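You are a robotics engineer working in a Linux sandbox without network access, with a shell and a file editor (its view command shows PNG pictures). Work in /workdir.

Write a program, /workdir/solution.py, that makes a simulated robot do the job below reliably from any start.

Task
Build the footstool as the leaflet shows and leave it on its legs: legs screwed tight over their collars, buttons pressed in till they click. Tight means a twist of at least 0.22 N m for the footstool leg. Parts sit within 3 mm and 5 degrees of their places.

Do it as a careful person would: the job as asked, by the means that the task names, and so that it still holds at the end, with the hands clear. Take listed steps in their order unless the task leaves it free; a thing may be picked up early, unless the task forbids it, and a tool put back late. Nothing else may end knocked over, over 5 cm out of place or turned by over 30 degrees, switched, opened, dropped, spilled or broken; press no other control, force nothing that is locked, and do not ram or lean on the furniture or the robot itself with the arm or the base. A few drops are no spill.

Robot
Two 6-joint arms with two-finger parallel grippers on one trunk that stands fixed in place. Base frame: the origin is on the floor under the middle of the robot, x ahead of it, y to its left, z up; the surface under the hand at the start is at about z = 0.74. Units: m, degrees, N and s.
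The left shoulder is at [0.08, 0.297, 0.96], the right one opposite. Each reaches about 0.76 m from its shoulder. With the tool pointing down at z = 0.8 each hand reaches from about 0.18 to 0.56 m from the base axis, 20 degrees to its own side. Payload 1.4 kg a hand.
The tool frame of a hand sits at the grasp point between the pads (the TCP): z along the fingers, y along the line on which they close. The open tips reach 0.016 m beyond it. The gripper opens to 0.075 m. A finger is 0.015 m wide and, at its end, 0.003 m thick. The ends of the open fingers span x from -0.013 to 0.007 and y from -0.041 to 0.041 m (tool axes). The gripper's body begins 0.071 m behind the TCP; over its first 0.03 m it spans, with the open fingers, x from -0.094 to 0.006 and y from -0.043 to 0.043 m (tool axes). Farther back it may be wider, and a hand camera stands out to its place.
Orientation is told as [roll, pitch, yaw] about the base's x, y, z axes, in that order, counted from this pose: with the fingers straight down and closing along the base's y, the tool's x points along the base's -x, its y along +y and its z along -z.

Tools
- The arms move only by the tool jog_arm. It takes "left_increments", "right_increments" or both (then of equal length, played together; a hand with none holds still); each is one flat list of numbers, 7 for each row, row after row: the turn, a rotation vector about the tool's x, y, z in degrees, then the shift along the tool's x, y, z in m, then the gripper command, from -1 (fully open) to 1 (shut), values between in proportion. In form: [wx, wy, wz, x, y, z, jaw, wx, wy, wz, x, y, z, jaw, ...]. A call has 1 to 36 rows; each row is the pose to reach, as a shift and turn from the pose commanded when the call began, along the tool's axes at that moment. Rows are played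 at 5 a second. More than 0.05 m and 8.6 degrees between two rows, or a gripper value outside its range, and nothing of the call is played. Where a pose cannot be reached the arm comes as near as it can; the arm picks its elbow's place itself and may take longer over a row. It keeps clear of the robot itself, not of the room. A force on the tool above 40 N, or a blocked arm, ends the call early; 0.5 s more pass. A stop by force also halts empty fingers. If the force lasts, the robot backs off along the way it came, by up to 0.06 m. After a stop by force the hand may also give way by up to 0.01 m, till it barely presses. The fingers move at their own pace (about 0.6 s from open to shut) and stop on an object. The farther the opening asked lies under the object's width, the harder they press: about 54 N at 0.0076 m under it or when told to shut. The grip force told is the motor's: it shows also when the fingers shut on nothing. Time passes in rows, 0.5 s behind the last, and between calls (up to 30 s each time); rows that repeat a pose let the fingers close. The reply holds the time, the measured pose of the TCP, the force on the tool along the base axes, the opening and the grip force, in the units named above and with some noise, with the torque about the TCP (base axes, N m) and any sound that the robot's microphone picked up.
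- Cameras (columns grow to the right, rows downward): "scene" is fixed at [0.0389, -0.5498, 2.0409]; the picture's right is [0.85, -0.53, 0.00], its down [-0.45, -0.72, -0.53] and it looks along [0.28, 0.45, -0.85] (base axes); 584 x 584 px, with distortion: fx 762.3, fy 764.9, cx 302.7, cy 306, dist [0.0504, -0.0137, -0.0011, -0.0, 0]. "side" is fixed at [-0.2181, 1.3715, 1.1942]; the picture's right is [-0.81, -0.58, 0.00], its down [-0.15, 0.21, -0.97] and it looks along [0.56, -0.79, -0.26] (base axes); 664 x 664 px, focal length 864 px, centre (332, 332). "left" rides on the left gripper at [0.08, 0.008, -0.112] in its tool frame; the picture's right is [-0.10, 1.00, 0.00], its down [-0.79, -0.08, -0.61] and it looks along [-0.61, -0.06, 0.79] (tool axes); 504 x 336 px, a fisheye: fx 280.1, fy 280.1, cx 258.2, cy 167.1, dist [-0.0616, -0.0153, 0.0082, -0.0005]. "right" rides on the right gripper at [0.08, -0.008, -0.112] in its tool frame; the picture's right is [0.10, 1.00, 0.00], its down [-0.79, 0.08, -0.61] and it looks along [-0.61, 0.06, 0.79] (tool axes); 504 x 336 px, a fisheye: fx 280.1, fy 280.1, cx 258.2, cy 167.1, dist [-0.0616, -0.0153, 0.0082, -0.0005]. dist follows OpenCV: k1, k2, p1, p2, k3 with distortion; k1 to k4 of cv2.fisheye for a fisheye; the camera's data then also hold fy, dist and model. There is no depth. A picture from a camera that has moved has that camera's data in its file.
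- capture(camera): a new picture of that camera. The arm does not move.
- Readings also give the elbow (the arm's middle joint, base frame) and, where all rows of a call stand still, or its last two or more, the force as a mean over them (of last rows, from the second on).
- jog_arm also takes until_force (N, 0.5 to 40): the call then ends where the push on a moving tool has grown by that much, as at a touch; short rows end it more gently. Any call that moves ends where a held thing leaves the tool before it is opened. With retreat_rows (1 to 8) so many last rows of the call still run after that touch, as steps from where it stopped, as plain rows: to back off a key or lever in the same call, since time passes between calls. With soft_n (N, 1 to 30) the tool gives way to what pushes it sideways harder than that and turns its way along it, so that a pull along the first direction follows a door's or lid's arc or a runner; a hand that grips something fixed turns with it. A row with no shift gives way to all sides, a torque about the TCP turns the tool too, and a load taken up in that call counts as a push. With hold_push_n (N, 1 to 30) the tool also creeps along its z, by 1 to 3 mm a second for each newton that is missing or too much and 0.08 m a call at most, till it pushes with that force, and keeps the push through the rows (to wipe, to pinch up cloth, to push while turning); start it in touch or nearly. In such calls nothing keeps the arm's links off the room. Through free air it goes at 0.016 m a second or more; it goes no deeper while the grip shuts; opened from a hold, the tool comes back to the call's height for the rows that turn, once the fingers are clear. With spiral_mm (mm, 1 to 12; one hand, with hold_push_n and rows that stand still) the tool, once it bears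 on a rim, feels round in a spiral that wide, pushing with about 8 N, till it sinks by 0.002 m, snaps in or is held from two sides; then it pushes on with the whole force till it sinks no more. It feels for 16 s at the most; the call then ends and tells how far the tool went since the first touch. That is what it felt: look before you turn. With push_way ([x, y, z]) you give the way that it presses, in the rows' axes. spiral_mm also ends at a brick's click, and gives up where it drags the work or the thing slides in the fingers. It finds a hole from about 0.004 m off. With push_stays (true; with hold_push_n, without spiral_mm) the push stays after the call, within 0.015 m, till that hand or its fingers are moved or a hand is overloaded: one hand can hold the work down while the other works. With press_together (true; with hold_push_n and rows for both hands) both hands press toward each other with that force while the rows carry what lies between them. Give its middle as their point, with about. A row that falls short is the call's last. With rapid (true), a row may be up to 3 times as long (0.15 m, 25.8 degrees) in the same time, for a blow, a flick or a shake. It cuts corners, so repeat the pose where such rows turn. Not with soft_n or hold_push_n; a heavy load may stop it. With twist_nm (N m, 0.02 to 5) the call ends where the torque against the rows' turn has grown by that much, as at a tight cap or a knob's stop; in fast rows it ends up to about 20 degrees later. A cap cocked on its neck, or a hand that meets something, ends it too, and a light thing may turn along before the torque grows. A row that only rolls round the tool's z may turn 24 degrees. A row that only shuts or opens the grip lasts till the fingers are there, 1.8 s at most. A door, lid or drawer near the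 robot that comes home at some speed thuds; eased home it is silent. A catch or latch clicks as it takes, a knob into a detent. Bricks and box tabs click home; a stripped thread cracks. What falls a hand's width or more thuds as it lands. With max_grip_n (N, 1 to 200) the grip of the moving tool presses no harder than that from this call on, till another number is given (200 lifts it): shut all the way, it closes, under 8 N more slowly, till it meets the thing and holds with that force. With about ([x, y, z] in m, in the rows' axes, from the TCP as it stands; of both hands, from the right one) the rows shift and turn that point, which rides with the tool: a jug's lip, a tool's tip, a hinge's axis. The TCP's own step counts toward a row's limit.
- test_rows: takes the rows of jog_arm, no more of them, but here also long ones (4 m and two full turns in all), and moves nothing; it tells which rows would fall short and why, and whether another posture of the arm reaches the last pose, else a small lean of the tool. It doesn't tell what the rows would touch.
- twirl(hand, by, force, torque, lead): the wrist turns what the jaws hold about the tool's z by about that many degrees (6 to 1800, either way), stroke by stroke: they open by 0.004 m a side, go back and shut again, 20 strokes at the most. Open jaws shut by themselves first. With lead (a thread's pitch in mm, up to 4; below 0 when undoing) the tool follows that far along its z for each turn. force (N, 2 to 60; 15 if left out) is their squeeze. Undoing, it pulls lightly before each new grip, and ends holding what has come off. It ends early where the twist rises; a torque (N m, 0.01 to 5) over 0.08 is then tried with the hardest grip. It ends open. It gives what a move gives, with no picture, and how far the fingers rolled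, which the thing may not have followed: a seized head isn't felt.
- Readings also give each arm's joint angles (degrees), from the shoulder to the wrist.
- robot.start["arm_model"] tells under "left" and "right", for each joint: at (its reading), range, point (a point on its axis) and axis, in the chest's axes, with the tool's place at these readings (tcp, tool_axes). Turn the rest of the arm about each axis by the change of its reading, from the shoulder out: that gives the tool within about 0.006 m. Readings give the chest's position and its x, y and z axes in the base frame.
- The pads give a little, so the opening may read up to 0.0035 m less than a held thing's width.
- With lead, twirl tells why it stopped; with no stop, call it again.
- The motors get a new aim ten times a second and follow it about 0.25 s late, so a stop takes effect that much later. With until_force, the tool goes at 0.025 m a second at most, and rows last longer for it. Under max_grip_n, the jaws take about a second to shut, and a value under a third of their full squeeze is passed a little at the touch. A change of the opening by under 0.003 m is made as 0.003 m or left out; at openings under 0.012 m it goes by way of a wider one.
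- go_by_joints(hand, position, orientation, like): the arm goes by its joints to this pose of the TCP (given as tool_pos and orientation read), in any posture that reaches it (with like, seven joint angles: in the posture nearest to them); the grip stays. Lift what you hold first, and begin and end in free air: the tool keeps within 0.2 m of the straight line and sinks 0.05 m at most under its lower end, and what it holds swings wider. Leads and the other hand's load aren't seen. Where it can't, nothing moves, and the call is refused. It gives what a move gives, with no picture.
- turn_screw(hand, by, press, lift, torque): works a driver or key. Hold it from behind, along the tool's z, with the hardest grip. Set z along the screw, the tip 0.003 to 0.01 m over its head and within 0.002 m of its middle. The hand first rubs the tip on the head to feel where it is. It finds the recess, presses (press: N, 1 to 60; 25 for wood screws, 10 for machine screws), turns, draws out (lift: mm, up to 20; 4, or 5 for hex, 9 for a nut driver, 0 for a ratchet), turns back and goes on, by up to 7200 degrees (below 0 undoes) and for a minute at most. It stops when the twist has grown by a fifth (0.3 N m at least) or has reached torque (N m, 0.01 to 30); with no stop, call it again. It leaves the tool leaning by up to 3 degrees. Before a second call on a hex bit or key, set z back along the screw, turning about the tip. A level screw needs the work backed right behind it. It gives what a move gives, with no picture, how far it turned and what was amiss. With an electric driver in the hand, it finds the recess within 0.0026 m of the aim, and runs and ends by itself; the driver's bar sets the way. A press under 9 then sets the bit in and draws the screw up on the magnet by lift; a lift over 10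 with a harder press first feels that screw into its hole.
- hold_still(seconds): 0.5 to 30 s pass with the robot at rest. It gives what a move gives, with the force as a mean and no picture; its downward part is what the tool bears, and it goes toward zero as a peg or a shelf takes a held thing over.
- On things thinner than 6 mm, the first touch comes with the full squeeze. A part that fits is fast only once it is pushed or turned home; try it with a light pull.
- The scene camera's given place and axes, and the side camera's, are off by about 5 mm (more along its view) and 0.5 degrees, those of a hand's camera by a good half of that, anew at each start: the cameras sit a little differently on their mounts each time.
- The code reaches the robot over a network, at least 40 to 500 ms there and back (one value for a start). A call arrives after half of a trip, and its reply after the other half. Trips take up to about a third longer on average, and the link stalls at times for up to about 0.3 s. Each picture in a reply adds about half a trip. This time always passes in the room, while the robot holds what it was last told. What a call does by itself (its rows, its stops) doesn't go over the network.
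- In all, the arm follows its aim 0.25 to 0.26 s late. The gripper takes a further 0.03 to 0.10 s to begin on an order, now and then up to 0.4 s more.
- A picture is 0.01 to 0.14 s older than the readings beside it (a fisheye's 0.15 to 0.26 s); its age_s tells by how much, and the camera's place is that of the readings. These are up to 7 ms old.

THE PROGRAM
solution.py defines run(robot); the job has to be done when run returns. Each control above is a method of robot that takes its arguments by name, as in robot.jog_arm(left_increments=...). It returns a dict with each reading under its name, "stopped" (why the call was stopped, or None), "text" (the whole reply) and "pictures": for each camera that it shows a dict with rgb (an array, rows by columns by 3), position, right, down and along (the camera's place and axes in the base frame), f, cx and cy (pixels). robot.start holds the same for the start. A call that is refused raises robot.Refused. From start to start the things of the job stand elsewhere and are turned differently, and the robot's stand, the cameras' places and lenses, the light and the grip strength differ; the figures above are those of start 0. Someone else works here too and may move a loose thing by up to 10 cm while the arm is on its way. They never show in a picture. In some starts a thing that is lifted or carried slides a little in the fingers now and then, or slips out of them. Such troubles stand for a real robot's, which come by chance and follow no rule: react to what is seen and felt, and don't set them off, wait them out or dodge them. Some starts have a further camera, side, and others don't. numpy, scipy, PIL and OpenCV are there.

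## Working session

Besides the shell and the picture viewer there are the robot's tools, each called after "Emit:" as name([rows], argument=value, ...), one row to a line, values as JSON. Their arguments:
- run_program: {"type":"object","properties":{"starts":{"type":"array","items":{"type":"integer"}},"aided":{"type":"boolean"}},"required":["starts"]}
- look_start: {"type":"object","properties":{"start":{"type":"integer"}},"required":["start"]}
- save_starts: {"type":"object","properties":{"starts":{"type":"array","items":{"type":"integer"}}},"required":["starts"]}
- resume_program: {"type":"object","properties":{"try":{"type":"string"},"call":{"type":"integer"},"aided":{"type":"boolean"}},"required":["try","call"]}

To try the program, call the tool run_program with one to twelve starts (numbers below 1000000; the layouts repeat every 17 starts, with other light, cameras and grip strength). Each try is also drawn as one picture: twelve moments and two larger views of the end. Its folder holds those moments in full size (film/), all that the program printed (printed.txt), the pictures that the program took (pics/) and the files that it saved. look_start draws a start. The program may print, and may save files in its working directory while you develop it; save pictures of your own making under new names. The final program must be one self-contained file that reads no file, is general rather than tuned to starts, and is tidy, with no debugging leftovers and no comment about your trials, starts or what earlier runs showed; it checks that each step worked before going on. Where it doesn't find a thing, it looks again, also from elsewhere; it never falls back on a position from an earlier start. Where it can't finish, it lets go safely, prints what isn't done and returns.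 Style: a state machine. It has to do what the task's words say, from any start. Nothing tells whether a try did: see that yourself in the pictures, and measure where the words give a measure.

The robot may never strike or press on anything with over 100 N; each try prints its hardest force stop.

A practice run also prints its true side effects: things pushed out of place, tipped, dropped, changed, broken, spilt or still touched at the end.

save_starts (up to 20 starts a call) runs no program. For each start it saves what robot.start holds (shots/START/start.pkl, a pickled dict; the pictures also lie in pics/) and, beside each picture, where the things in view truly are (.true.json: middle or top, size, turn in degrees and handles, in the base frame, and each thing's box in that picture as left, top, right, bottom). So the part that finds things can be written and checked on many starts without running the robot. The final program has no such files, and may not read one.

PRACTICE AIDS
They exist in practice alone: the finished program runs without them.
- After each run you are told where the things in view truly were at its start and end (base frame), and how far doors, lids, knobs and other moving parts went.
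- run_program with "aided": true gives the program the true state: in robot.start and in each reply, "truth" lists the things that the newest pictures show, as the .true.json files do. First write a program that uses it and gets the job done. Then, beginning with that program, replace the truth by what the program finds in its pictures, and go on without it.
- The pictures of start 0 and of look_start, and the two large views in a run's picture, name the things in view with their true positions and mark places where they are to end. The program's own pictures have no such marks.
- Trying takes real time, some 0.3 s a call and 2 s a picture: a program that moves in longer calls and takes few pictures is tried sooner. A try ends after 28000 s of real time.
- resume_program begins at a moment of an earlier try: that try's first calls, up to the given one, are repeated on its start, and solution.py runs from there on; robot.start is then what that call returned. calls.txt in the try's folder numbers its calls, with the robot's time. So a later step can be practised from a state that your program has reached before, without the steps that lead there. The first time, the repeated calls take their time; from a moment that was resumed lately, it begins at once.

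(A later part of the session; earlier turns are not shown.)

```bash
cd /workdir && cat dev/src/10_view.py dev/src/20_belief.py dev/src/25_trace.py
```

```text
# ---------------------------------------------------------------- pictures

class View:
    """A picture of a hand's fisheye camera, with the posture in which it was taken."""

    def __init__(self, picture, arm):
        self.rgb = np.asarray(picture["rgb"])[..., :3].astype(np.uint8)
        self.focal = np.array([picture["f"], picture.get("fy", picture["f"])], float)
        self.centre = np.array([picture["cx"], picture["cy"]], float)
        self.bulge = np.r_[np.array(picture["dist"], float)[3::-1], 1.0]
        self.arm, self.missed = arm, []
        self.posture = (arm.q.copy(), arm.slack.copy(), arm.load_torques())
        self.opening = arm.opening
        self.smooth = cv2.GaussianBlur(np.float32(self.rgb), (0, 0), 0.7)
        self.locate()
        self.mask_gripper(3 if arm.errors.values[Errors.MOUNT].any() else 12)
        level = np.log(self.smooth + 4)
        grey = level[cv2.erode(self.gripper, disc(25)) > 0]
        grey = grey[grey[:, 1] >= np.median(grey[:, 1])]
        arm.greys.append(np.median(grey - grey[:, 1:2], 0))
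        self.colours = colour_maps(level, np.median(arm.greys[-12:], 0))

    def locate(self):
        self.pose, self.effects = self.arm.errors.camera(*self.posture)

    def mask_gripper(self, margin):
        mask = np.zeros(self.rgb.shape[:2], np.uint8)
        to_camera = inv(self.arm.errors.mount())
        for finger, corners in GRIPPER_PATCHES:
            points = on_gripper(self.arm.side, self.opening, finger, corners, 0.008, closed=True)
            cv2.fillPoly(mask, [np.round(self.lens(carry(to_camera, points))).astype(np.int32)], 1)
        self.gripper = cv2.dilate(mask, disc(2 * margin + 1))

    def shows(self, colour, pixels):
        return sample(self.colours[colour], pixels) / np.float32(255)

    def free(self, pixels, margin=3):
        """Whether these pixels are in the picture and not behind the gripper."""
        return self.inside(pixels, margin) & (sample(self.gripper, pixels, cv2.INTER_NEAREST) == 0)

    def lens(self, P):
        """Pixels of points given in the camera's frame."""
        r = np.hypot(P[..., 0], P[..., 1]) + 1e-12
        angle = np.minimum(np.arctan2(r, P[..., 2]), 1.5)
        scale = angle * np.polyval(self.bulge, angle ** 2) / r
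        return P[..., :2] * scale[..., None] * self.focal + self.centre

    def project(self, P):
        return self.lens((np.asarray(P) - self.pose[:3, 3]) @ self.pose[:3, :3])

    def slopes(self, P, origin):
        """Pixels of points, and how they move under a twist of the points about an origin."""
        U = self.project(P[:, None] + 1e-6 * np.eye(4, 3, -1))
        G = (U[:, 1:] - U[:, :1]).transpose(0, 2, 1) / 1e-6
        return U[:, 0], np.concatenate([G, cross((P - origin)[:, None], G)], -1)

    def rays(self, pixels):
        d = (np.asarray(pixels, float) - self.centre) / self.focal
        r = norm(d) + 1e-12
        angle = r
        for _ in range(8):
            angle = r / np.polyval(self.bulge, angle ** 2)
        rays = np.concatenate([d * (np.sin(angle) / r)[..., None], np.cos(angle)[..., None]], -1)
        return rays @ self.pose[:3, :3].T

    def on_level(self, pixels, z):
        rays = self.rays(pixels)
        reach = (z - self.pose[2, 3]) / np.minimum(rays[..., 2], -1e-3)
        return self.pose[:3, 3] + rays * reach[..., None]

    def inside(self, pixels, margin=3):
        rows, columns = self.rgb.shape[:2]
        u, v = pixels[..., 0], pixels[..., 1]
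        return ((u > margin) & (u < columns - 1 - margin) & (v > margin) & (v < rows - 1 - margin)
                & (norm((pixels - self.centre) / self.focal) < 0.93 - margin / self.focal[0]))


def sample(image, pixels, method=cv2.INTER_LINEAR):
    shape = pixels.shape[:-1]
    if not pixels.size:
        return np.zeros(shape + image.shape[2:], image.dtype)
    where = pixels.reshape(-1, shape[-1] if shape else 1, 2).astype(np.float32)
    return cv2.remap(image, where, None, method, borderMode=cv2.BORDER_REPLICATE).reshape(shape + image.shape[2:])


def ramp(value, zero, one):
    return np.clip((value - zero) / (one - zero), 0, 1)


def colour_maps(level, grey):
    """How much each pixel looks like each of the parts' materials, from 0 to 255."""
    r, g, b = (level - grey).transpose(2, 0, 1)
    green = 2 * g - r - b
    warm = np.maximum(ramp(r - b, -0.03, 0.2) * ramp(r - g, -0.2, -0.1), ramp(level[..., 0], 5.28, 5.4))
    maps = {"warm": warm,
            "table": (1 - warm) * ramp(b - r, 0.08, 0.2) * ramp(b - g, 0, 0.08),
            "walnut": warm * ramp(green, 0.04, -0.02),
            "wood": warm * ramp(green, -0.06, 0.02) * ramp(green, 0.42, 0.3),
            "brass": warm * ramp(green, 0.15, 0.28) * ramp(green, 0.75, 0.6),
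            "yellow": warm * ramp(green, 0.35, 0.6)}
    return {name: np.uint8(255 * share) for name, share in maps.items()}


def disc(size):
    return cv2.getStructuringElement(cv2.MORPH_ELLIPSE, (size, size))


def patches(mask, least, most):
    """The connected patches of a mask that keep off its rim: window, own mask, area."""
    count, labels, stats, _ = cv2.connectedComponentsWithStats(mask.astype(np.uint8))
    for i in range(1, count):
        x, y, w, h, area = stats[i]
        if (least <= area <= most and x >= 4 and y >= 4
                and x + w <= mask.shape[1] - 4 and y + h <= mask.shape[0] - 4):
            window = np.s_[y - 4:y + h + 4, x - 4:x + w + 4]
            yield window, (labels[window] == i).astype(np.uint8), area


def centroid(window, weights):
    v, u = np.mgrid[window]
    return np.array([np.sum(weights * u), np.sum(weights * v)]) / weights.sum()


def dark_dots(rgb):
    """Middles of small dark spots in warm-coloured surfaces: the holes of the parts."""
    rgb = np.float32(rgb)
    red = cv2.GaussianBlur(rgb[..., 0], (0, 0), 0.5)
    depth = 1 - (red + 4) / (cv2.morphologyEx(red, cv2.MORPH_CLOSE, disc(17)) + 4)
    found = []
    for window, own, area in patches(depth > 0.3, 4, 260):
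        h, w = np.array(own.shape) - 8
        if max(w, h) > 3 * min(w, h) or area < 0.5 * w * h or depth[window][own > 0].max() < 0.42:
            continue
        near = cv2.dilate(own, np.ones((3, 3)))
        ring = cv2.dilate(own, disc(7)) > near
        r, _, b = rgb[window][ring].T
        if np.percentile((r - b) / (r + b + 8), 10) > 0.03 and np.mean(depth[window][ring] > 0.3) < 0.05:
            found.append(centroid(window, np.clip(depth[window] - 0.15, 0, 0.5) * near))
    return np.array(found).reshape(-1, 2)


def yellow_ovals(rgb):
    """Middles of whole yellow ovals: the heads of the buttons."""
    r, g, b = rgb.transpose(2, 0, 1)
    mask = ((g - b - 0.5 * np.abs(r - g)) / (g + 10) > 0.3) & (g > 40)
    found = []
    for window, own, _ in patches(mask, 60, 3000):
        outline = max(cv2.findContours(own, cv2.RETR_EXTERNAL, cv2.CHAIN_APPROX_NONE)[0], key=len)
        width, length = cv2.fitEllipse(outline)[1]
        if abs(cv2.contourArea(outline) / (np.pi * width * length / 4 + 1e-9) - 1) < 0.04:
            found.append(centroid(window, own))
    return np.array(found).reshape(-1, 2)


# ---------------------------------------------------------------- joint estimate

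class Belief:
    """A Kalman filter over items (arm errors, landmarks, parts) that can each be corrected."""

    def __init__(self):
        self.index = {}
        self.P = np.zeros((0, 0))

    def forget(self, item, spread):
        """Enter an item, or make it uncertain again and unrelated to the others."""
        spread = np.asarray(spread, float)
        if item not in self.index:
            self.index[item] = np.arange(len(spread)) + len(self.P)
            self.P = np.pad(self.P, (0, len(spread)))
        i = self.index[item]
        self.P[i, :] = self.P[:, i] = 0
        self.P[i, i] = spread ** 2

    def drop(self, items):
        for item in items:
            del self.index[item]
        kept = np.concatenate(list(self.index.values()))
        self.P = self.P[np.ix_(kept, kept)]
        self.index = {item: np.searchsorted(kept, i) for item, i in self.index.items()}

    def blur(self, item, covariance):
        self.P[np.ix_(self.index[item], self.index[item])] += covariance

    def fade(self, item, part, kept, spread):
        i = self.index[item][part]
        self.P[i, :] *= kept[:, None]
        self.P[:, i] *= kept
        self.P[i, i] += (1 - kept ** 2) * spread ** 2

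    def effects(self, pieces):
        H = np.zeros((len(pieces[0][1]), len(self.P)))
        for item, matrix in pieces:
            H[:, self.index[item]] += matrix
        return H

    def update(self, H, misfit):
        """Take in measurements whose noise has been scaled to one."""
        HP = H @ self.P
        gain = np.linalg.solve(HP @ H.T + np.eye(len(H)), HP).T
        step = gain @ misfit
        self.P = self.P - gain @ HP
        self.P = (self.P + self.P.T) / 2
        for item, i in self.index.items():
            item.correct(step[i])

    def enter_posture(self, view):
        """What no model of the arm explains holds only near the posture where it was seen."""
        errors, q = view.arm.errors, view.posture[0]
        way = np.abs(q - errors.last_seen)
        kept = 0.97 * np.exp(-way / (6 * DEG) - norm(way) / (40 * DEG))
        self.fade(errors, Errors.STRAY, kept, Errors.SPREAD[Errors.STRAY])
        errors.values[Errors.STRAY] *= kept
        errors.last_seen = q


class Landmark:
    """A hole or a button's head, as a point."""

    LEVELS = {"dot": (TABLE + 0.018, 0.018), "oval": (TABLE + 0.0185, 0.003)}

    def __init__(self, kind, place):
        self.kind, self.place, self.sightings = kind, place, 0

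    def correct(self, step):
        self.place = self.place + step


def best_pairing(expected, S, found, allowed, credit):
    """The set of (expected, found) pairs that is most likely taken together."""
    count = len(expected)
    own = np.arange(count)

    def merits(mean, cov):
        blocks = cov.reshape(count, 2, count, 2)[own, :, own]
        d = found[None] - mean.reshape(-1, 1, 2)
        distance = np.einsum("lfi,lij,lfj->lf", d, np.linalg.inv(blocks), d)
        merit = (credit - np.log(np.linalg.det(blocks)) / 2)[:, None] - distance / 2
        return np.where(allowed & (distance < 14), merit, -np.inf)

    first = merits(expected.ravel(), S)
    best, best_total, tried = [], 0.0, set()
    for flat in np.argsort(-first, axis=None)[:60]:
        pair = np.unravel_index(flat, first.shape)
        if pair in tried or not np.isfinite(first[pair]):
            continue
        mean, cov, merit, pairs, total = expected.ravel(), S, first, [], 0.0
        while merit[pair] > 0 or not pairs:
            pairs.append(pair)
            total += merit[pair]
            i = slice(2 * pair[0], 2 * pair[0] + 2)
            gain = cov[:, i] @ np.linalg.inv(cov[i, i] + 1e-3 * np.eye(2))
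            mean, cov = mean + gain @ (found[pair[1]] - mean[i]), cov - gain @ cov[i]
            merit = merits(mean, cov)
            merit[[a for a, _ in pairs]] = merit[:, [b for _, b in pairs]] = -np.inf
            pair = np.unravel_index(merit.argmax(), merit.shape)
        tried.update(pairs)
        if total > best_total:
            best, best_total = pairs, total
    return best


def robust_step(J, misfit, noise, prior, offset, scale):
    """Least squares that discounts misfits beyond the scale. Gives the step and the weights."""
    step = np.zeros(J.shape[1])
    for _ in range(4):
        weights = 1 / (noise ** 2 * (1 + ((misfit - J @ step) / scale) ** 2) ** 2)
        step = np.linalg.solve(J.T @ (J * weights[:, None]) + prior, J.T @ (weights * misfit) - prior @ offset)
    return step, weights


def find_mount(arm, views):
    """Find how the camera sits on the hand from the fingers' outline, which all its views share."""
    def steepness(view):
        level = np.log(np.float32(view.rgb) + 10)
        return np.hypot(cv2.Sobel(level, -1, 1, 0), cv2.Sobel(level, -1, 0, 1)).mean(2)

    outline = np.median([steepness(view) for view in views], 0)
    lines = [on_gripper(arm.side, OPEN, finger, corners, 0.002) for finger, corners in FINGER_LINES]
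    points = np.vstack([(line[1:] + line[:-1]) / 2 for line in lines])
    along = np.vstack([np.diff(line, axis=0) for line in lines])
    errors, view = arm.errors, views[0]
    prior = np.diag(Errors.SPREAD[Errors.MOUNT] ** -2)
    for reach in (16, 12, 8, 5, 3, 2, 2):
        view.pose = errors.mount()
        pixels, G = view.slopes(points, view.pose[:3, 3])
        across = unit(np.einsum("nij,nj->ni", G[:, :, :3], along))[:, ::-1] * [1, -1]
        offsets = np.arange(-reach, reach + 0.01, 0.1)
        profile = sample(outline, pixels[:, None] + across[:, None] * offsets[:, None], cv2.INTER_CUBIC)
        misfit = offsets[(profile * np.exp(-(offsets / reach) ** 2 / 4.5)).argmax(1)]
        errors.values[Errors.MOUNT] += robust_step(-np.einsum("ni,nij->nj", across, G), misfit, 1.5, prior,
                                                   errors.values[Errors.MOUNT], reach / 1.5)[0]
    if np.median(np.abs(misfit)) < 0.6:
        errors.spread[Errors.MOUNT] = [0.5 * MM] * 3 + [0.15 * DEG] * 3
    else:
        errors.values[Errors.MOUNT] = 0
    for view in views:
        view.locate()
        view.mask_gripper(3)


def calibrate(belief, views):
    """Find the arms' errors from the holes and buttons that the views have in common."""
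    marks, noise = [], 0.7

    def expect(view, some):
        pixels, G = view.slopes(np.array([m.place for m in some]), view.pose[:3, 3])
        return pixels, np.vstack([belief.effects([(view.arm.errors, -g @ view.effects), (m, g[:, :3])])
                                  for m, g in zip(some, G)])

    def take_in(view, some, seen):
        if some:
            pixels, H = expect(view, some)
            belief.update(H / noise, (seen - pixels).ravel() / noise)
            view.locate()
            for mark in some:
                mark.sightings += 1

    for view in views:
        belief.enter_posture(view)
        view.locate()
        dots = dark_dots(view.rgb)
        ovals = [o for o in yellow_ovals(view.smooth) if np.all(norm(dots - o) > 6)]
        found = np.vstack([dots, *ovals])
        kinds = np.array(["dot"] * len(dots) + ["oval"] * len(ovals))
        places = view.on_level(found, TABLE + 0.018)
        keep = (view.free(found) & (norm(places - view.pose[:3, 3]) < 0.62)
                & (places[:, 0] < 0.8) & (places[:, 0] > 0.12))
        found, kinds = found[keep], kinds[keep]
        shown = [m for m in marks if view.inside(view.project(m.place), -25)]
        pairs = []
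        if shown and len(found):
            pixels, H = expect(view, shown)
            pairs = best_pairing(pixels, H @ belief.P @ H.T + noise ** 2 * np.eye(len(H)), found,
                                 np.array([m.kind for m in shown])[:, None] == kinds,
                                 np.array([7.0 if m.sightings > 1 else 5.5 for m in shown]))
            if len(pairs) < 3:
                pairs = []
            take_in(view, [shown[a] for a, _ in pairs], found[[b for _, b in pairs]])
        if pairs or len(marks) < 8:
            fresh = sorted(set(range(len(found))) - {b for _, b in pairs})
            new = [Landmark(kinds[b], view.on_level(found[b], Landmark.LEVELS[kinds[b]][0]))
                   for b in fresh]
            for mark in new:
                belief.forget(mark, [0.2, 0.2, Landmark.LEVELS[mark.kind][1]])
            take_in(view, new, found[fresh])
            marks += new
        view.paired = len(pairs)  # DEV
    for view in views:
        view.locate()
    belief.drop(marks)
    return [mark for mark in marks if mark.sightings > 1]


# ---------------------------------------------------------------- fitting a part's outline to a picture

def hidden(eye, P, bodies, margin):
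    """Whether points lie behind any of these bodies, each a shape with its pose."""
    behind = np.zeros(len(P), bool)
    sight = unit(P - eye)
    for shape, T in bodies:
        near = ~behind & (norm(cross(T[:3, 3] - eye, sight)) < shape.radius + margin)
        if near.any():
            back = inv(T)
            own_eye, points = carry(back, eye), carry(back, P[near])
            behind[near] = np.any([solid.hides(own_eye, points, margin) for solid in shape.solids], 0)
    return behind


class Trace:
    """The outline that a shape should show at a pose, and how it must move to match the picture."""

    NOISE = 0.55

    def __init__(self, view, shape, T, others):
        self.view, self.shape, self.start, self.others = view, shape, T, others
        self.twist, self.swell = np.zeros(6), 0.0
        self.match = self.foreign = 0.0
        self.draw()

    def draw(self):
        """Work out the visible outline at the pose reached so far."""
        view, T = self.view, moved(self.start, self.twist)
        eye = view.pose[:3, 3]
        P, out, contour = self.shape.outline(carry(inv(T), eye))
        own = ~hidden(carry(inv(T), eye), P, [(self.shape, np.eye(4))] * (self.shape is FRAME), -0.2 * MM)
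        world = carry(T, P)
        shown = own & view.free(view.project(world))
        shown[shown] = ~hidden(eye, world[shown], self.others, 1.5 * MM)
        self.share = (shown & contour).sum() / max(1, (own & contour).sum())
        self.points, self.out, self.contour = P[shown], out[shown], contour[shown]
        holes = self.shape.holes[~hidden(eye, carry(T, self.shape.holes), self.others, 4 * MM)]
        self.holes = holes[unit(eye - carry(T, holes)) @ T[:3, 2] > 0.3]

    def linear(self):
        """Pixels of the outline, the way across it there, and how far a twist moves it that way."""
        T = moved(self.start, self.twist)
        P, out = carry(T, self.points), self.out @ T[:3, :3].T
        pixels, G = self.view.slopes(P, T[:3, 3])
        along = np.einsum("nij,nj->ni", G[:, :, :3], cross(out, P - self.view.pose[:3, 3]))
        across = unit(along)[:, ::-1] * [1, -1]
        across *= np.sign(np.einsum("ni,nij,nj->n", across, G[:, :, :3], out))[:, None]
        return pixels, across, np.einsum("ni,nij->nj", across, G), G.mean(0)

    def slide(self, spread):
        """Shift the whole outline to where the part's colour fills it best."""
        pixels, across, _, G = self.linear()
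        S = G @ spread @ G.T + np.eye(2)
        reach = min(45.0, 3.5 * np.sqrt(np.linalg.eigvalsh(S)[1]))
        some = np.flatnonzero(self.contour)[::1 + self.contour.sum() // 50]
        shifts = grid(*[np.linspace(-reach, reach, 2 * int(reach / 1.5) + 1)] * 2, [0])[:, :2]
        colours = self.view.colours
        image = (np.float32(colours["warm"]) + colours[self.shape.colour]) / 510
        inner, outer = (sample(image, shifts[:, None] + pixels[some] + k * across[some]) for k in (-2, 2))
        merit = (inner - outer).mean(1) - 0.012 * np.einsum("ni,ij,nj->n", shifts, np.linalg.inv(S), shifts)
        self.twist = spread @ G.T @ np.linalg.solve(S, shifts[merit.argmax()])

    def edges(self, pixels, across, reach):
        """How far across the outline the likeliest edge lies at each point, and how clear it is."""
        offsets = np.arange(-reach - 1.5, reach + 1.51, 0.5)
        spots = pixels[:, None] + across[:, None] * offsets[:, None]
        rgb = sample(self.view.smooth, spots, cv2.INTER_CUBIC)
        change = (rgb[:, 3:] - rgb[:, :-3]) / 1.5
        cooling = np.maximum(0, change @ [-0.6, -0.4, 0.85]) * self.contour[:, None]
        strength = norm(change) / 1.7 + 2 * cooling
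        offsets = offsets[1:-4] + 0.75
        before, here, after = strength[:, :-2], strength[:, 1:-1], strength[:, 2:]
        clear = np.minimum(here / (rgb[:, 2:-3].mean(2) + 25), 0.25) / 0.25
        if reach > 3:
            warm = self.view.shows("warm", spots)
            clear = clear * (0.5 + 0.5 * (warm[:, :-5] - warm[:, 5:]))
        clear = clear * (here >= before) * (here > after) * self.view.free(spots[:, 2:-3], 1)
        best = np.arange(len(pixels)), (clear * np.exp(-(offsets / reach) ** 2)).argmax(1)
        between = (after - before)[best] / (2 * here - before - after + 1e-6)[best].clip(1e-6) / 4
        return offsets[best[1]] + np.clip(between, -0.25, 0.25), ramp(clear[best], 0.08, 0.4)

    def hole_misfits(self):
        """For the holes that show as dark spots: how a twist moves them, and how far off they are."""
        T, radius = moved(self.start, self.twist), self.shape.hole_radius
        patch = grid(*[np.linspace(-2.2, 2.2, 23) * radius] * 2, [0])
        rows, misfits = [np.zeros((0, 6))], [np.zeros(0)]
        for hole in self.holes:
            spots = self.view.project(carry(T, hole + patch))
            if self.view.free(spots).all():
                red = sample(self.view.smooth, spots)[:, 0] + 4
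                dark = np.clip(0.72 - red / np.median(red), 0, 0.3)
                if dark.sum() > 3 and dark[norm(patch) > 2.1 * radius].sum() < 0.03 * dark.sum():
                    pixels, G = self.view.slopes(carry(T, [hole, hole + dark @ patch / dark.sum()]), T[:3, 3])
                    rows.append(G[0])
                    misfits.append(pixels[1] - pixels[0])
        return np.vstack(rows), np.concatenate(misfits)

    def fit(self, spread):
        """Fit the pose, which is known beforehand to within this covariance. Tells if it matches."""
        if self.contour.sum() < 8:
            return False
        self.slide(spread)
        prior = np.linalg.inv(np.pad(spread + 1e-9 * np.eye(6), (0, 1)) + np.diag([0] * 6 + [0.2 ** 2]))
        for reach in (8, 5, 3, 2, 1.5) if self.shape.radius > 0.03 else (4, 3, 2, 1.5):
            if reach > 2:
                self.draw()
            if self.contour.sum() < 8:
                return False
            pixels, across, J, _ = self.linear()
            misfit, clear = self.edges(pixels + across * (self.swell * self.contour)[:, None], across, reach)
            crowding = np.sum(norm(pixels[:, None] - pixels) < 3, 1)
            trust = clear * np.where(self.contour, 1, 0.4 * (reach < 3)) / crowding + 1e-9
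            J, noise, count = np.c_[J, self.contour], self.NOISE / np.sqrt(trust), len(pixels)
            if reach < 3:
                rows, more = self.hole_misfits()
                J, misfit = np.vstack([J, np.pad(rows, ((0, 0), (0, 1)))]), np.r_[misfit, more]
                noise = np.r_[noise * (3 if self.shape is PAD else 1), np.full(len(more), 0.25)]
            step, weights = robust_step(J, misfit, noise * max(1, reach / 2), prior,
                                        np.r_[self.twist, self.swell], reach * 0.7)
            self.twist, self.swell = self.twist + step[:6], self.swell + step[6]
        self.left = (misfit - J @ step)[:count]
        inside = self.view.shows("table", pixels - 2.5 * across)[self.contour] < 0.5
        self.match = np.mean(inside & ((np.abs(self.left) < 1) & (clear > 0.1))[self.contour])
        self.foreign = np.mean(self.view.shows("warm", pixels - 2.5 * across)[self.contour] < 0.35)
        self.summarise(J, weights, misfit - J @ step)
        return self.match > 0.55 and self.foreign < 0.35

    def summarise(self, J, weights, left):
        """Boil the fit down to six measurements of the twist, each with a noise of one."""
        info = J.T @ (J * weights[:, None])
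        pull = J.T @ (weights * (left + J @ np.r_[self.twist, self.swell]))
        share = info[:6, 6] / (info[6, 6] + 0.2 ** -2)
        info, pull = info[:6, :6] - np.outer(share, info[6, :6]), pull[:6] - share * pull[6]
        blur = 0.12 * norm(self.start[:3, 3] - self.view.pose[:3, 3]) / self.view.focal[0] + 0.08 * MM
        floor = np.repeat([blur, blur / self.shape.radius], 3)
        strengths, ways = np.linalg.eigh(info * np.outer(floor, floor))
        strengths = np.maximum(strengths, 1e-9)
        gain = np.sqrt(strengths / (1 + strengths))
        self.rows = gain[:, None] * ways.T / floor
        self.misfit = gain * (ways.T @ (pull * floor)) / strengths
```

```bash
cd /workdir && cat dev/src/30_world.py dev/src/35_search.py dev/src/40_arm.py
```

```text
# ---------------------------------------------------------------- what is known of the table

RESTING = np.r_[4 * MM, 4 * MM, 0.25 * MM, 0.12 * DEG, 0.12 * DEG, 3 * DEG]


class World:
    """The parts, where they are believed to be, and how sure that is."""

    def __init__(self, arms):
        self.arms, self.parts, self.belief = arms, [], Belief()
        self.table = None
        self.fixtures = [(PLATFORM, np.eye(4))]

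    def enter(self, errors):
        """Start an arm's estimate: amid its room, the fingertips lie near where they are read."""
        self.belief.forget(errors, errors.spread)
        middle = np.array([0.42, 0.26 * SIDE[errors.side], 0.88])
        posture = inverse(errors.side, pose(middle)), np.zeros(6)
        H = self.belief.effects([(errors, errors.hand_effects(middle, *posture)[:3])])
        self.belief.update(H / (2 * MM), (middle - errors.hand(*posture)[:3, 3]) / (2 * MM))

    def add(self, shape, T, spread=RESTING):
        part = Part(shape, T)
        self.parts.append(part)
        self.belief.forget(part, spread)
        return part

    def remove(self, part):
        gone = [part] + self.family(part)
        self.parts = [other for other in self.parts if other not in gone]
        self.belief.drop(gone)

    def doubt(self, part, spread):
        """The part may have shifted and turned by this much along the base's axes."""
        axes = np.kron(np.eye(2), part.base()[:3, :3])
        self.belief.blur(part, axes.T @ np.diag(spread ** 2) @ axes)

    def of(self, shape):
        return [part for part in self.parts if part.shape is shape]

    def missing(self, shape):
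        return KIT[shape] - len(self.of(shape))

    def bodies(self, *but):
        return [(part.shape, part.pose) for part in self.parts if part not in but]

    def family(self, item):
        """The parts that a hand or a part bears, and those that they bear."""
        borne = [part for part in self.parts if part.bearer is item]
        return borne + [more for part in borne for more in self.family(part)]

    def put(self, part, bearer, T, spread):
        """From now on the part is at this pose, give or take, and goes along with its bearer."""
        part.bearer = bearer
        part.local = inv(part.base()) @ T
        self.belief.forget(part, np.zeros(6))
        self.doubt(part, spread)

    def effects(self, item, point):
        """How the values of the belief move a part or a hand, as a twist about a point."""
        if item is None:
            return []
        if isinstance(item, Arm):
            return [(item.errors, item.errors.hand_effects(point, item.q, item.slack, item.load_torques()))]
        own = lever(point - item.place) @ np.kron(np.eye(2), item.base()[:3, :3])
        return [(item, own)] + self.effects(item.bearer, point)

    def seen_from(self, view, part):
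        own = (view.arm.errors, -lever(part.place - view.pose[:3, 3]) @ view.effects)
        return self.belief.effects([own] + self.effects(part, part.place))

    def observe(self, view):
        """Correct the belief by a picture. Gives the parts that it shows."""
        self.belief.enter_posture(view)
        view.traces = {}  # DEV
        in_turn = sorted(self.parts, key=lambda part: (part.bearer in self.arms, ORDER.index(part.shape)))
        return [part for part in in_turn if self.match(view, part)]

    def match(self, view, part):
        """Correct the belief by one part's outline, if the picture shows it about where it is expected."""
        view.locate()
        distance = norm(part.place - view.pose[:3, 3]) - part.shape.radius
        if distance > 0.55:
            return False
        large = part.shape.radius > 0.1
        trace = Trace(view, part.shape, part.pose, self.bodies(part) + self.fixtures)
        if trace.share < (0.08 if large else 0.3):
            return False
        H = self.seen_from(view, part)
        spread = H @ self.belief.P @ H.T
        view.traces[part] = trace  # DEV
        trace.ok = False  # DEV
        if trace.fit(2 * spread):
            S = trace.rows @ spread @ trace.rows.T + np.eye(6)
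            trace.surprise = trace.misfit @ np.linalg.solve(S, trace.misfit)
            if trace.surprise < 60:
                self.belief.update(trace.rows @ H, trace.misfit)
                view.locate()
                part.misses = 0
                trace.ok = True  # DEV
                return True
        view.missed.append(part)
        part.misses += bool(trace.share > (0.3 if large else 0.7) and distance < 0.36)
        return False


ORDER = (FRAME, RACK, SLAT, PAD, LEG, BUTTON, COLLAR)


# ---------------------------------------------------------------- finding things

CELL = 0.003
CHART = grid(0.08 + CELL * np.arange(312), -0.75 + CELL * np.arange(600), [TABLE]).reshape(312, 600, 3)
ASKEW = np.r_[[4 * MM] * 3, [12 * DEG] * 3]
KIT = {FRAME: 1, PAD: 1, RACK: 1, LEG: 4, SLAT: 2, BUTTON: 8, COLLAR: 4}


class Lie:
    """A way for a part to lie on the table, with the levels at which its cross-sections are looked for."""

    def __init__(self, shape, tilt, height, levels, headings=(0,), spread=RESTING):
        self.shape, self.levels, self.spread = shape, levels, spread
        self.poses = pose(height * Z, rz(np.array(headings) * DEG) @ ry(tilt * DEG))

    def stencil(self, T, level):
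        """Weights that are high where a colour fills the cross-section and not what surrounds it."""
        half = int((self.shape.radius + 0.012) / CELL)
        steps = CELL * np.arange(-half, half + 1)
        inside = self.shape.distance(carry(inv(T), grid(steps, steps, [level]))) < -0.5 * MM
        inside = np.uint8(inside.reshape(len(steps), -1))
        around = cv2.dilate(inside, disc(9)) - cv2.dilate(inside, disc(3))
        return np.float32(inside / inside.sum() - around / around.sum())


HALF_TURN, FULL_TURN = np.arange(0, 180, 5), np.arange(0, 360, 10)
LIES = (Lie(FRAME, 180, FRAME_HALF, [0.02], HALF_TURN),
        Lie(PAD, 0, 0.0305, [0.045], HALF_TURN, RESTING * [1, 1, 3, 1, 1, 1]),
        Lie(RACK, 0, 0.009, [0.014], HALF_TURN),
        Lie(SLAT, 0, 0.0055, [0.008], HALF_TURN),
        Lie(LEG, 0, 0.065, [0.012, 0.06, 0.12]),
        Lie(LEG, 93.3, 0.0162, [0.016], FULL_TURN, RESTING * [1, 1, 2, 4, 4, 2]),
        Lie(COLLAR, 0, 0.004, [0.006]),
        Lie(BUTTON, 0, 0.018, [0.018]),
        Lie(BUTTON, 0, 0.026, [0.026]),
        Lie(BUTTON, 45, 0.0135, [0.0135], np.arange(0, 360, 45), RESTING * [1, 1, 3, 12, 12, 6]),
        Lie(BUTTON, 180, 0.004, [0.004], spread=RESTING * [1, 1, 3, 30, 30, 1]),
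        Lie(BUTTON, 0, 0.024, [0.024], spread=ASKEW))


def prism(outline, low, high):
    """An upright body on the convex hull of points on the table."""
    corners = cv2.convexHull(np.float32(outline[:, :2]))
    corners = np.pad(cv2.approxPolyDP(corners, 0.004, True)[:, 0], ((0, 0), (0, 1)))
    normals = cross(np.roll(corners, -1, 0) - corners, Z)
    return Solid(np.vstack([corners + low * Z, corners + high * Z]), np.vstack([normals, Z, -Z]))


def obstacle(solid):
    return Shape("obstacle", None, [solid], [np.zeros((0, 10))]), np.eye(4)


class Search:
    """Finds things by laying pictures over one another, as if seen from above."""

    def __init__(self, world, views):
        self.world, self.views = world, views

    def spread_out(self, level):
        """For each view, the pixels of the chart's cells at a level, and how well it sees them."""
        coarse = cv2.resize(CHART, None, fx=0.25, fy=0.25) + level * Z
        for view in self.views:
            data = np.dstack([view.project(coarse), norm(coarse - view.pose[:3, 3])])
            data = cv2.resize(np.float32(data), None, fx=4, fy=4)
            pixels, distance = data[..., :2], data[..., 2]
            yield view, pixels, view.free(pixels) * (distance < 0.65) * (0.3 / distance) ** 2

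    def covered(self, view, but):
        """The pixels that known parts account for."""
        mask = np.zeros_like(view.gripper)
        for part in set(self.world.parts) - set(but):
            for solid in part.shape.solids:
                corners = carry(part.pose, solid.corners)
                pixels = view.project((corners + corners[:, None]).reshape(-1, 3) / 2 if len(corners) < 9 else corners)
                if view.inside(pixels, -80).any():
                    cv2.fillConvexPoly(mask, cv2.convexHull(np.int32(pixels.round())), 1)
        return cv2.dilate(mask, disc(5))

    def layer(self, colour, level, covered):
        total, weights = 0.02, 0.1
        for view, pixels, weight in self.spread_out(level):
            weight = weight * (sample(covered[view], pixels, cv2.INTER_NEAREST) == 0)
            total = total + weight * (view.shows("warm", pixels) + view.shows(colour, pixels)) / 2
            weights = weights + weight
        return np.float32(total / weights)

    def bare_table(self):
        votes = sum((weight > 0) * view.shows("table", pixels) for view, pixels, weight in self.spread_out(0))
        bare = cv2.morphologyEx(np.uint8(votes > 0.9), cv2.MORPH_OPEN, disc(5))
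        _, labels, stats, _ = cv2.connectedComponentsWithStats(bare)
        return bare, labels == 1 + stats[1:, cv2.CC_STAT_AREA].argmax()

    def find_table(self):
        self.world.table = prism(CHART[self.bare_table()[1]], 0, 2)

    def find_fixtures(self):
        """Whatever else covers a good piece of the table, like the leaflet, is kept clear of."""
        cells = CHART.reshape(-1, 3)
        unknown = (self.bare_table()[0].ravel() == 0) & (self.world.table.distance(cells) < 0)
        for shape, T in self.world.bodies():
            unknown[unknown] = shape.distance(carry(inv(T), cells[unknown])) > 0.02
        unknown = cv2.morphologyEx(np.uint8(unknown.reshape(CHART.shape[:2])), cv2.MORPH_OPEN, np.ones((19, 19)))
        count, labels = cv2.connectedComponents(unknown)
        for label in range(1, count):
            solid = prism(CHART[labels == label], TABLE - 0.05, TABLE + 0.3)
            if all(solid.distance(part.place) > 0 for part in self.world.parts):
                self.world.fixtures.append(obstacle(solid))

    def confirm(self, shape, T, spread):
        """Fit a part that is thought to lie here to the views that show it best. Gives its match and pose."""
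        others = self.world.bodies()
        ranks = []
        for view in self.views:
            distance = norm(T[:3, 3] - view.pose[:3, 3])
            if distance < 0.6 + shape.radius and view.inside(view.project(T[:3, 3]), -1000 * shape.radius):
                share = Trace(view, shape, T, others).share
                ranks += [(share / distance, view)] * int(share > 0.3)
        P, own, matches = np.diag(spread ** 2), np.diag(np.repeat([1.0 * MM, 0.3 * DEG], 3) ** 2), []
        for _, view in sorted(ranks, key=lambda rank: -rank[0])[:4]:
            trace = Trace(view, shape, T, others)
            if trace.fit(P + own):
                H = trace.rows
                S = H @ (P + own) @ H.T + np.eye(6)
                gain = np.linalg.solve(S, H @ P).T
                T, P = moved(T, gain @ trace.misfit), P - gain @ H @ P
                trace.match -= 0.005 * trace.misfit @ np.linalg.solve(S, trace.misfit)
            matches.append(trace.match)
        return (sum(matches) + 0.15) / (len(matches) + 0.3), T

    def is_free(self, shape, T):
        """Whether a part could be here: on the table, and not within something else."""
        bodies = self.world.bodies() + self.world.fixtures
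        return (self.world.table.distance(T[:3, 3]) < 0
                and all(other.distance(carry(inv(at), T[:3, 3])) > (7 * MM if other is shape else -MM)
                        for other, at in bodies))

    def spots(self, lie, covered):
        """The poses in which a part may lie this way, by the colours alone, a few for each spot."""
        shape = lie.shape
        layers = [self.layer(shape.colour, level, covered) for level in lie.levels]
        merit, which = np.zeros(CHART.shape[:2]), np.zeros(CHART.shape[:2], int)
        for i, T in enumerate([pose(lie.poses[0, :3, 3])] if shape is BUTTON else lie.poses):
            fill = np.mean([cv2.filter2D(layer, -1, lie.stencil(T, level))
                            for layer, level in zip(layers, lie.levels)], 0)
            merit, which = np.maximum(merit, fill), np.where(fill > merit, i, which)
        for _ in range(self.world.missing(shape) + 8):
            cell = np.unravel_index(merit.argmax(), merit.shape)
            if merit[cell] > 0.22:
                yield shifted(lie.poses if shape is BUTTON else lie.poses[[which[cell]]], CHART[cell])
            cv2.circle(merit, (int(cell[1]), int(cell[0])), int(min(0.03, shape.radius) / CELL), 0, -1)

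    def find(self, *shapes, least=0.68):
        """Enter the parts of these shapes that are missing from the world and show in the views."""
        found, fits = [], []

        def take(match, lie, T):
            if match > least and self.world.missing(lie.shape) and self.is_free(lie.shape, T):
                print("  find", lie.shape.name, "tilt %d" % (lean(T) / DEG), T[:3, 3] / MM, "match %.2f" % match)  # DEV
                found.append(self.world.add(lie.shape, T, lie.spread))

        for shape in filter(self.world.missing, shapes):
            covered = {view: self.covered(view, self.world.of(COLLAR) * (shape is BUTTON)) for view in self.views}
            for lie in (lie for lie in LIES if lie.shape is shape and self.world.missing(shape)):
                for guesses in self.spots(lie, covered):
                    if self.world.missing(shape) and self.is_free(shape, guesses[0]):
                        match, T = max((self.confirm(shape, T, lie.spread) for T in guesses), key=lambda fit: fit[0])
                        fits.append((match - 0.04 * (lie.spread is not RESTING), lie, T))
                        if fits[-1][0] > 0.85:
                            take(*fits.pop())
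        for fit in sorted(fits, key=lambda fit: -fit[0]):
            take(*fit)
        return found

    def find_all(self):
        return [part for shapes in ((FRAME, PAD, RACK), (LEG, SLAT), (BUTTON, COLLAR), (LEG, COLLAR, BUTTON))
                for part in self.find(*shapes)]


# ---------------------------------------------------------------- moving an arm

STIFFNESS = np.array([80.0, 80.0, 80.0, 10.0, 10.0, 10.0])
FRICTION = np.array([0.25, 1.1, 1.0, 0.62, 0.58, 0.64]) * DEG
SAG = np.array([0, 0, -0.2, 0.05, 0, 0.1]) * DEG
NIP = np.array([0, 0, -0.009])


class Arm:
    """One arm. Postures are true joint angles; the aims sent allow for errors, friction and load."""

    def __init__(self, robot, side):
        self.robot, self.side = robot, side
        self.heard = []
        self.read(robot.start)
        self.aim, self.jaw = self.q.copy(), OPEN
        self.in_step = False
        self.slack, self.way = np.zeros(6), np.zeros(6)
        self.sag, self.friction = SAG.copy(), FRICTION.copy()
        self.burden, self.burden_at = np.zeros(3), NIP
        self.held = None
        self.greys = []
        picture = robot.start["pictures"].get(side) or robot.capture(camera=side)["pictures"][side]
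        u, _, vt = np.linalg.svd(np.array([picture["right"], picture["down"], picture["along"]]).T)
        self.errors = Errors(side, inv(forward(side, self.q)) @ pose(picture["position"], u @ vt))

    def read(self, reply):
        side, sign = self.side, SIDE[self.side]
        j = reply[side + "_joint angles"]
        q = np.array([-sign * j[0], j[1], j[3] - 90, j[4] - 90, sign * (j[5] - 90), sign * j[6]]) * DEG
        told = pose(reply[side + "_tool_pos"],
                    Rotation.from_euler("xyz", reply[side + "_orientation"], degrees=True).as_matrix())
        weights = np.repeat([5.0, 0.75], 3)
        A = jacobian(side, q) * weights[:, None]
        self.q = q + np.linalg.solve(A.T @ A + np.eye(6), A.T @ (gap(forward(side, q), told) * weights))
        self.opening = reply[side + "_grip_width"]
        self.force = np.array(reply[side + "_contact_force"])
        self.torque = np.array(reply[side + "_ft_torque"])
        self.reply = reply
        if reply.get("heard"):
            self.heard.append(str(reply["heard"]))
            print("HEARD", reply["heard"])  # DEV

    def load_torques(self, q=None):
        """What the outer force that the hand is meant to bear puts on the joints."""
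        q = self.q if q is None else q
        if not self.burden.any():
            return np.zeros(6)
        q = q + self.errors.values[Errors.ZERO]
        return self.burden @ jacobian(self.side, q, carry(forward(self.side, q), self.burden_at))[:3]

    @property
    def posture(self):
        return self.errors.joints(self.q, self.slack, self.load_torques())

    @property
    def pose(self):
        return self.hand_at(self.posture)

    def hand_at(self, posture):
        return self.errors.stand() @ forward(self.side, posture)

    def reach(self, T):
        return inverse(self.side, inv(self.errors.stand()) @ T)

    def room(self, posture):
        return joint_room(posture - self.errors.values[Errors.ZERO])

    def look(self):
        return View(self.robot.capture(camera=self.side)["pictures"][self.side], self)

    def send(self, aims, jaws, **options):
        """Play joint aims as rows, split where they are too far apart."""
        self.regain_step()
        rows, last, length = [], self.aim, 3 if options.get("rapid") else 1
        for aim, jaw in zip(np.clip(aims, JOINT_LOW, JOINT_HIGH), jaws):
            step = gap(forward(self.side, last), forward(self.side, aim))
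            count = int(max(norm(step[:3]) / 0.047, norm(step[3:]) / (8 * DEG)) / length) + 1
            rows += [(q, jaw) for q in np.linspace(last, aim, count + 1)[1:]]
            last = aim
        while rows:
            back, numbers = inv(forward(self.side, self.aim)), []
            while rows and len(numbers) < 36 * 7:
                self.aim, self.jaw = rows.pop(0)
                step = back @ forward(self.side, self.aim)
                numbers += [*(rotvec(step[:3, :3]) * TOOL_AXES / DEG), *(step[:3, 3] * TOOL_AXES),
                            np.clip(1 - 2 * self.jaw / OPEN, -1, 1)]
            self.read(self.robot.jog_arm(**{self.side + "_increments": [float(v) for v in numbers]}, **options))
            if self.reply["stopped"] or "out of reach" in self.reply["text"]:
                print("STOP", [l for l in self.reply["text"].split("\n") if not l.startswith(("left_", "right_", "chest"))], self.q / DEG, self.aim / DEG, self.force)  # DEV
                self.lose_step()
                raise Trouble(f"the {self.side} arm was stopped: {self.reply['stopped'] or 'out of reach'}")

    def lose_step(self):
        self.aim, self.in_step = self.q + self.sag, False

    def regain_step(self):
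        """After a call that ended at an aim of the robot's own choosing, set a known one."""
        if not self.in_step:
            aim = np.clip(self.q + self.sag, JOINT_LOW + DEG, JOINT_HIGH - DEG)
            T = forward(self.side, aim)
            self.read(self.robot.go_by_joints(
                hand=self.side, position=T[:3, 3].tolist(), like=self.reply[self.side + "_joint angles"],
                orientation=Rotation.from_matrix(T[:3, :3]).as_euler("xyz", degrees=True).tolist()))
            self.aim, self.in_step = aim, True

    def follow(self, postures, rest=2, jaw=None, burden=None, free=True, **options):
        """Go through postures, a row each. In free air, learn how far each joint trails its aim."""
        jaws = np.broadcast_to(self.jaw if jaw is None else jaw, len(postures))
        burdens = np.linspace(self.burden, self.burden if burden is None else burden, len(postures) + 1)
        start = last = self.q
        aims, way = [], np.zeros(6)
        idle = self.aim + self.load_torques() / STIFFNESS - self.q - self.sag
        idle = np.clip(idle, -0.8 * self.friction, 0.8 * self.friction)
        for posture, self.burden in zip(postures, burdens[1:]):
            load = self.load_torques(posture - self.errors.values[Errors.ZERO])
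            q = self.errors.readings(posture, self.slack, load)
            moving = np.abs(q - last) > 0.03 * DEG
            way, last = np.where(moving, np.sign(q - last), way), np.where(moving, q, last)
            aims.append(q + self.sag + np.where(way, way * self.friction, idle) - load / STIFFNESS)
        self.send(aims + aims[-1:] * rest, [*jaws] + [jaws[-1]] * rest, **options)
        went = self.q - start
        far = np.abs(last - start) > 0.5 * DEG
        self.slack = np.where(far, way, np.clip(self.slack + went / (0.1 * DEG), -1, 1))
        if free and rest:
            short = np.clip(last - self.q, -DEG, DEG) * np.abs(way)
            turned = (way * self.way < 0) & ~far
            share = np.where(turned, 0.4, 0.1)
            self.friction = np.clip(self.friction + share * short * way, 0.4 * FRICTION, 1.6 * FRICTION)
            self.sag = np.clip(self.sag + (0.95 - share) * short, -3 * DEG, 3 * DEG)
        self.way = np.where(way != 0, way, self.way)

    def line(self, start, end, step):
        way = gap(start, end)
        count = int(max(norm(way[:3]), 0.2 * norm(way[3:])) / step) + 1
        postures = self.reach(np.array([moved(start, way * (i + 1) / count) for i in range(count)]))
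        if self.room(postures).min() < 0:
            raise Trouble(f"the {self.side} arm cannot reach {np.round(end[:3, 3], 3)}")
        return postures

    def glide(self, T, step=0.012, **options):
        self.follow(self.line(self.pose, T, step), **options)

    def miss(self, T, point=NIP):
        return carry(T, point) - carry(self.pose, point)

    def settle(self, T, within=2.5 * MM, point=NIP):
        for _ in range(3):
            if norm(self.miss(T, point)) > within:
                self.glide(T)

    def wrist_turn(self, point, way):
        """The turn of the wrist's joints that shifts a point of the hand this way, seen from above."""
        posture = self.posture
        J = jacobian(self.side, posture, carry(forward(self.side, posture), point))[:2] * [0, 0, 0, 1, 1, 0]
        return way[..., :2] @ np.linalg.solve(J @ J.T + 0.03 ** 2 * np.eye(2), J)

    def nudge(self, point, goal, within=0.4 * MM):
        """Bring a point of the hand over a goal by the wrist alone, whose joints move most finely."""
        for _ in range(5):
            way = goal - carry(self.pose, point)
            print("  nudge", way / MM)  # DEV
            if norm(way[:2]) < within:
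                break
            self.follow([self.posture + self.wrist_turn(point, 0.85 * way)])

    def grip(self, opening, **options):
        """Move the fingers alone."""
        self.send([self.aim], [opening], **options)

    def swing(self, *postures, pace=1.0, **options):
        """Go by the joints through these postures, starting and ending gently."""
        corners = [self.posture, *postures]
        path = np.vstack([np.linspace(a, b, 12) for a, b in zip(corners, corners[1:])])
        T = forward(self.side, path)
        turns = norm(rotvec(T[1:, :3, :3] @ T[:-1, :3, :3].transpose(0, 2, 1)))
        rows = np.max([norm(np.diff(T[:, :3, 3], axis=0)) / 0.04, turns / (6.8 * DEG),
                       np.abs(np.diff(path, axis=0)).max(1) / (12 * DEG)], 0)
        rows = np.r_[0, np.cumsum(rows / pace + 1e-9)]
        count = int(rows[-1]) + 2
        steps = np.minimum(1, np.minimum(np.arange(count) + 1.2, np.arange(count)[::-1] + 0.8) / 2)
        at = np.cumsum(steps) / steps.sum() * rows[-1]
        self.follow(np.array([np.interp(at, rows, joint) for joint in path.T]).T, **options)
```

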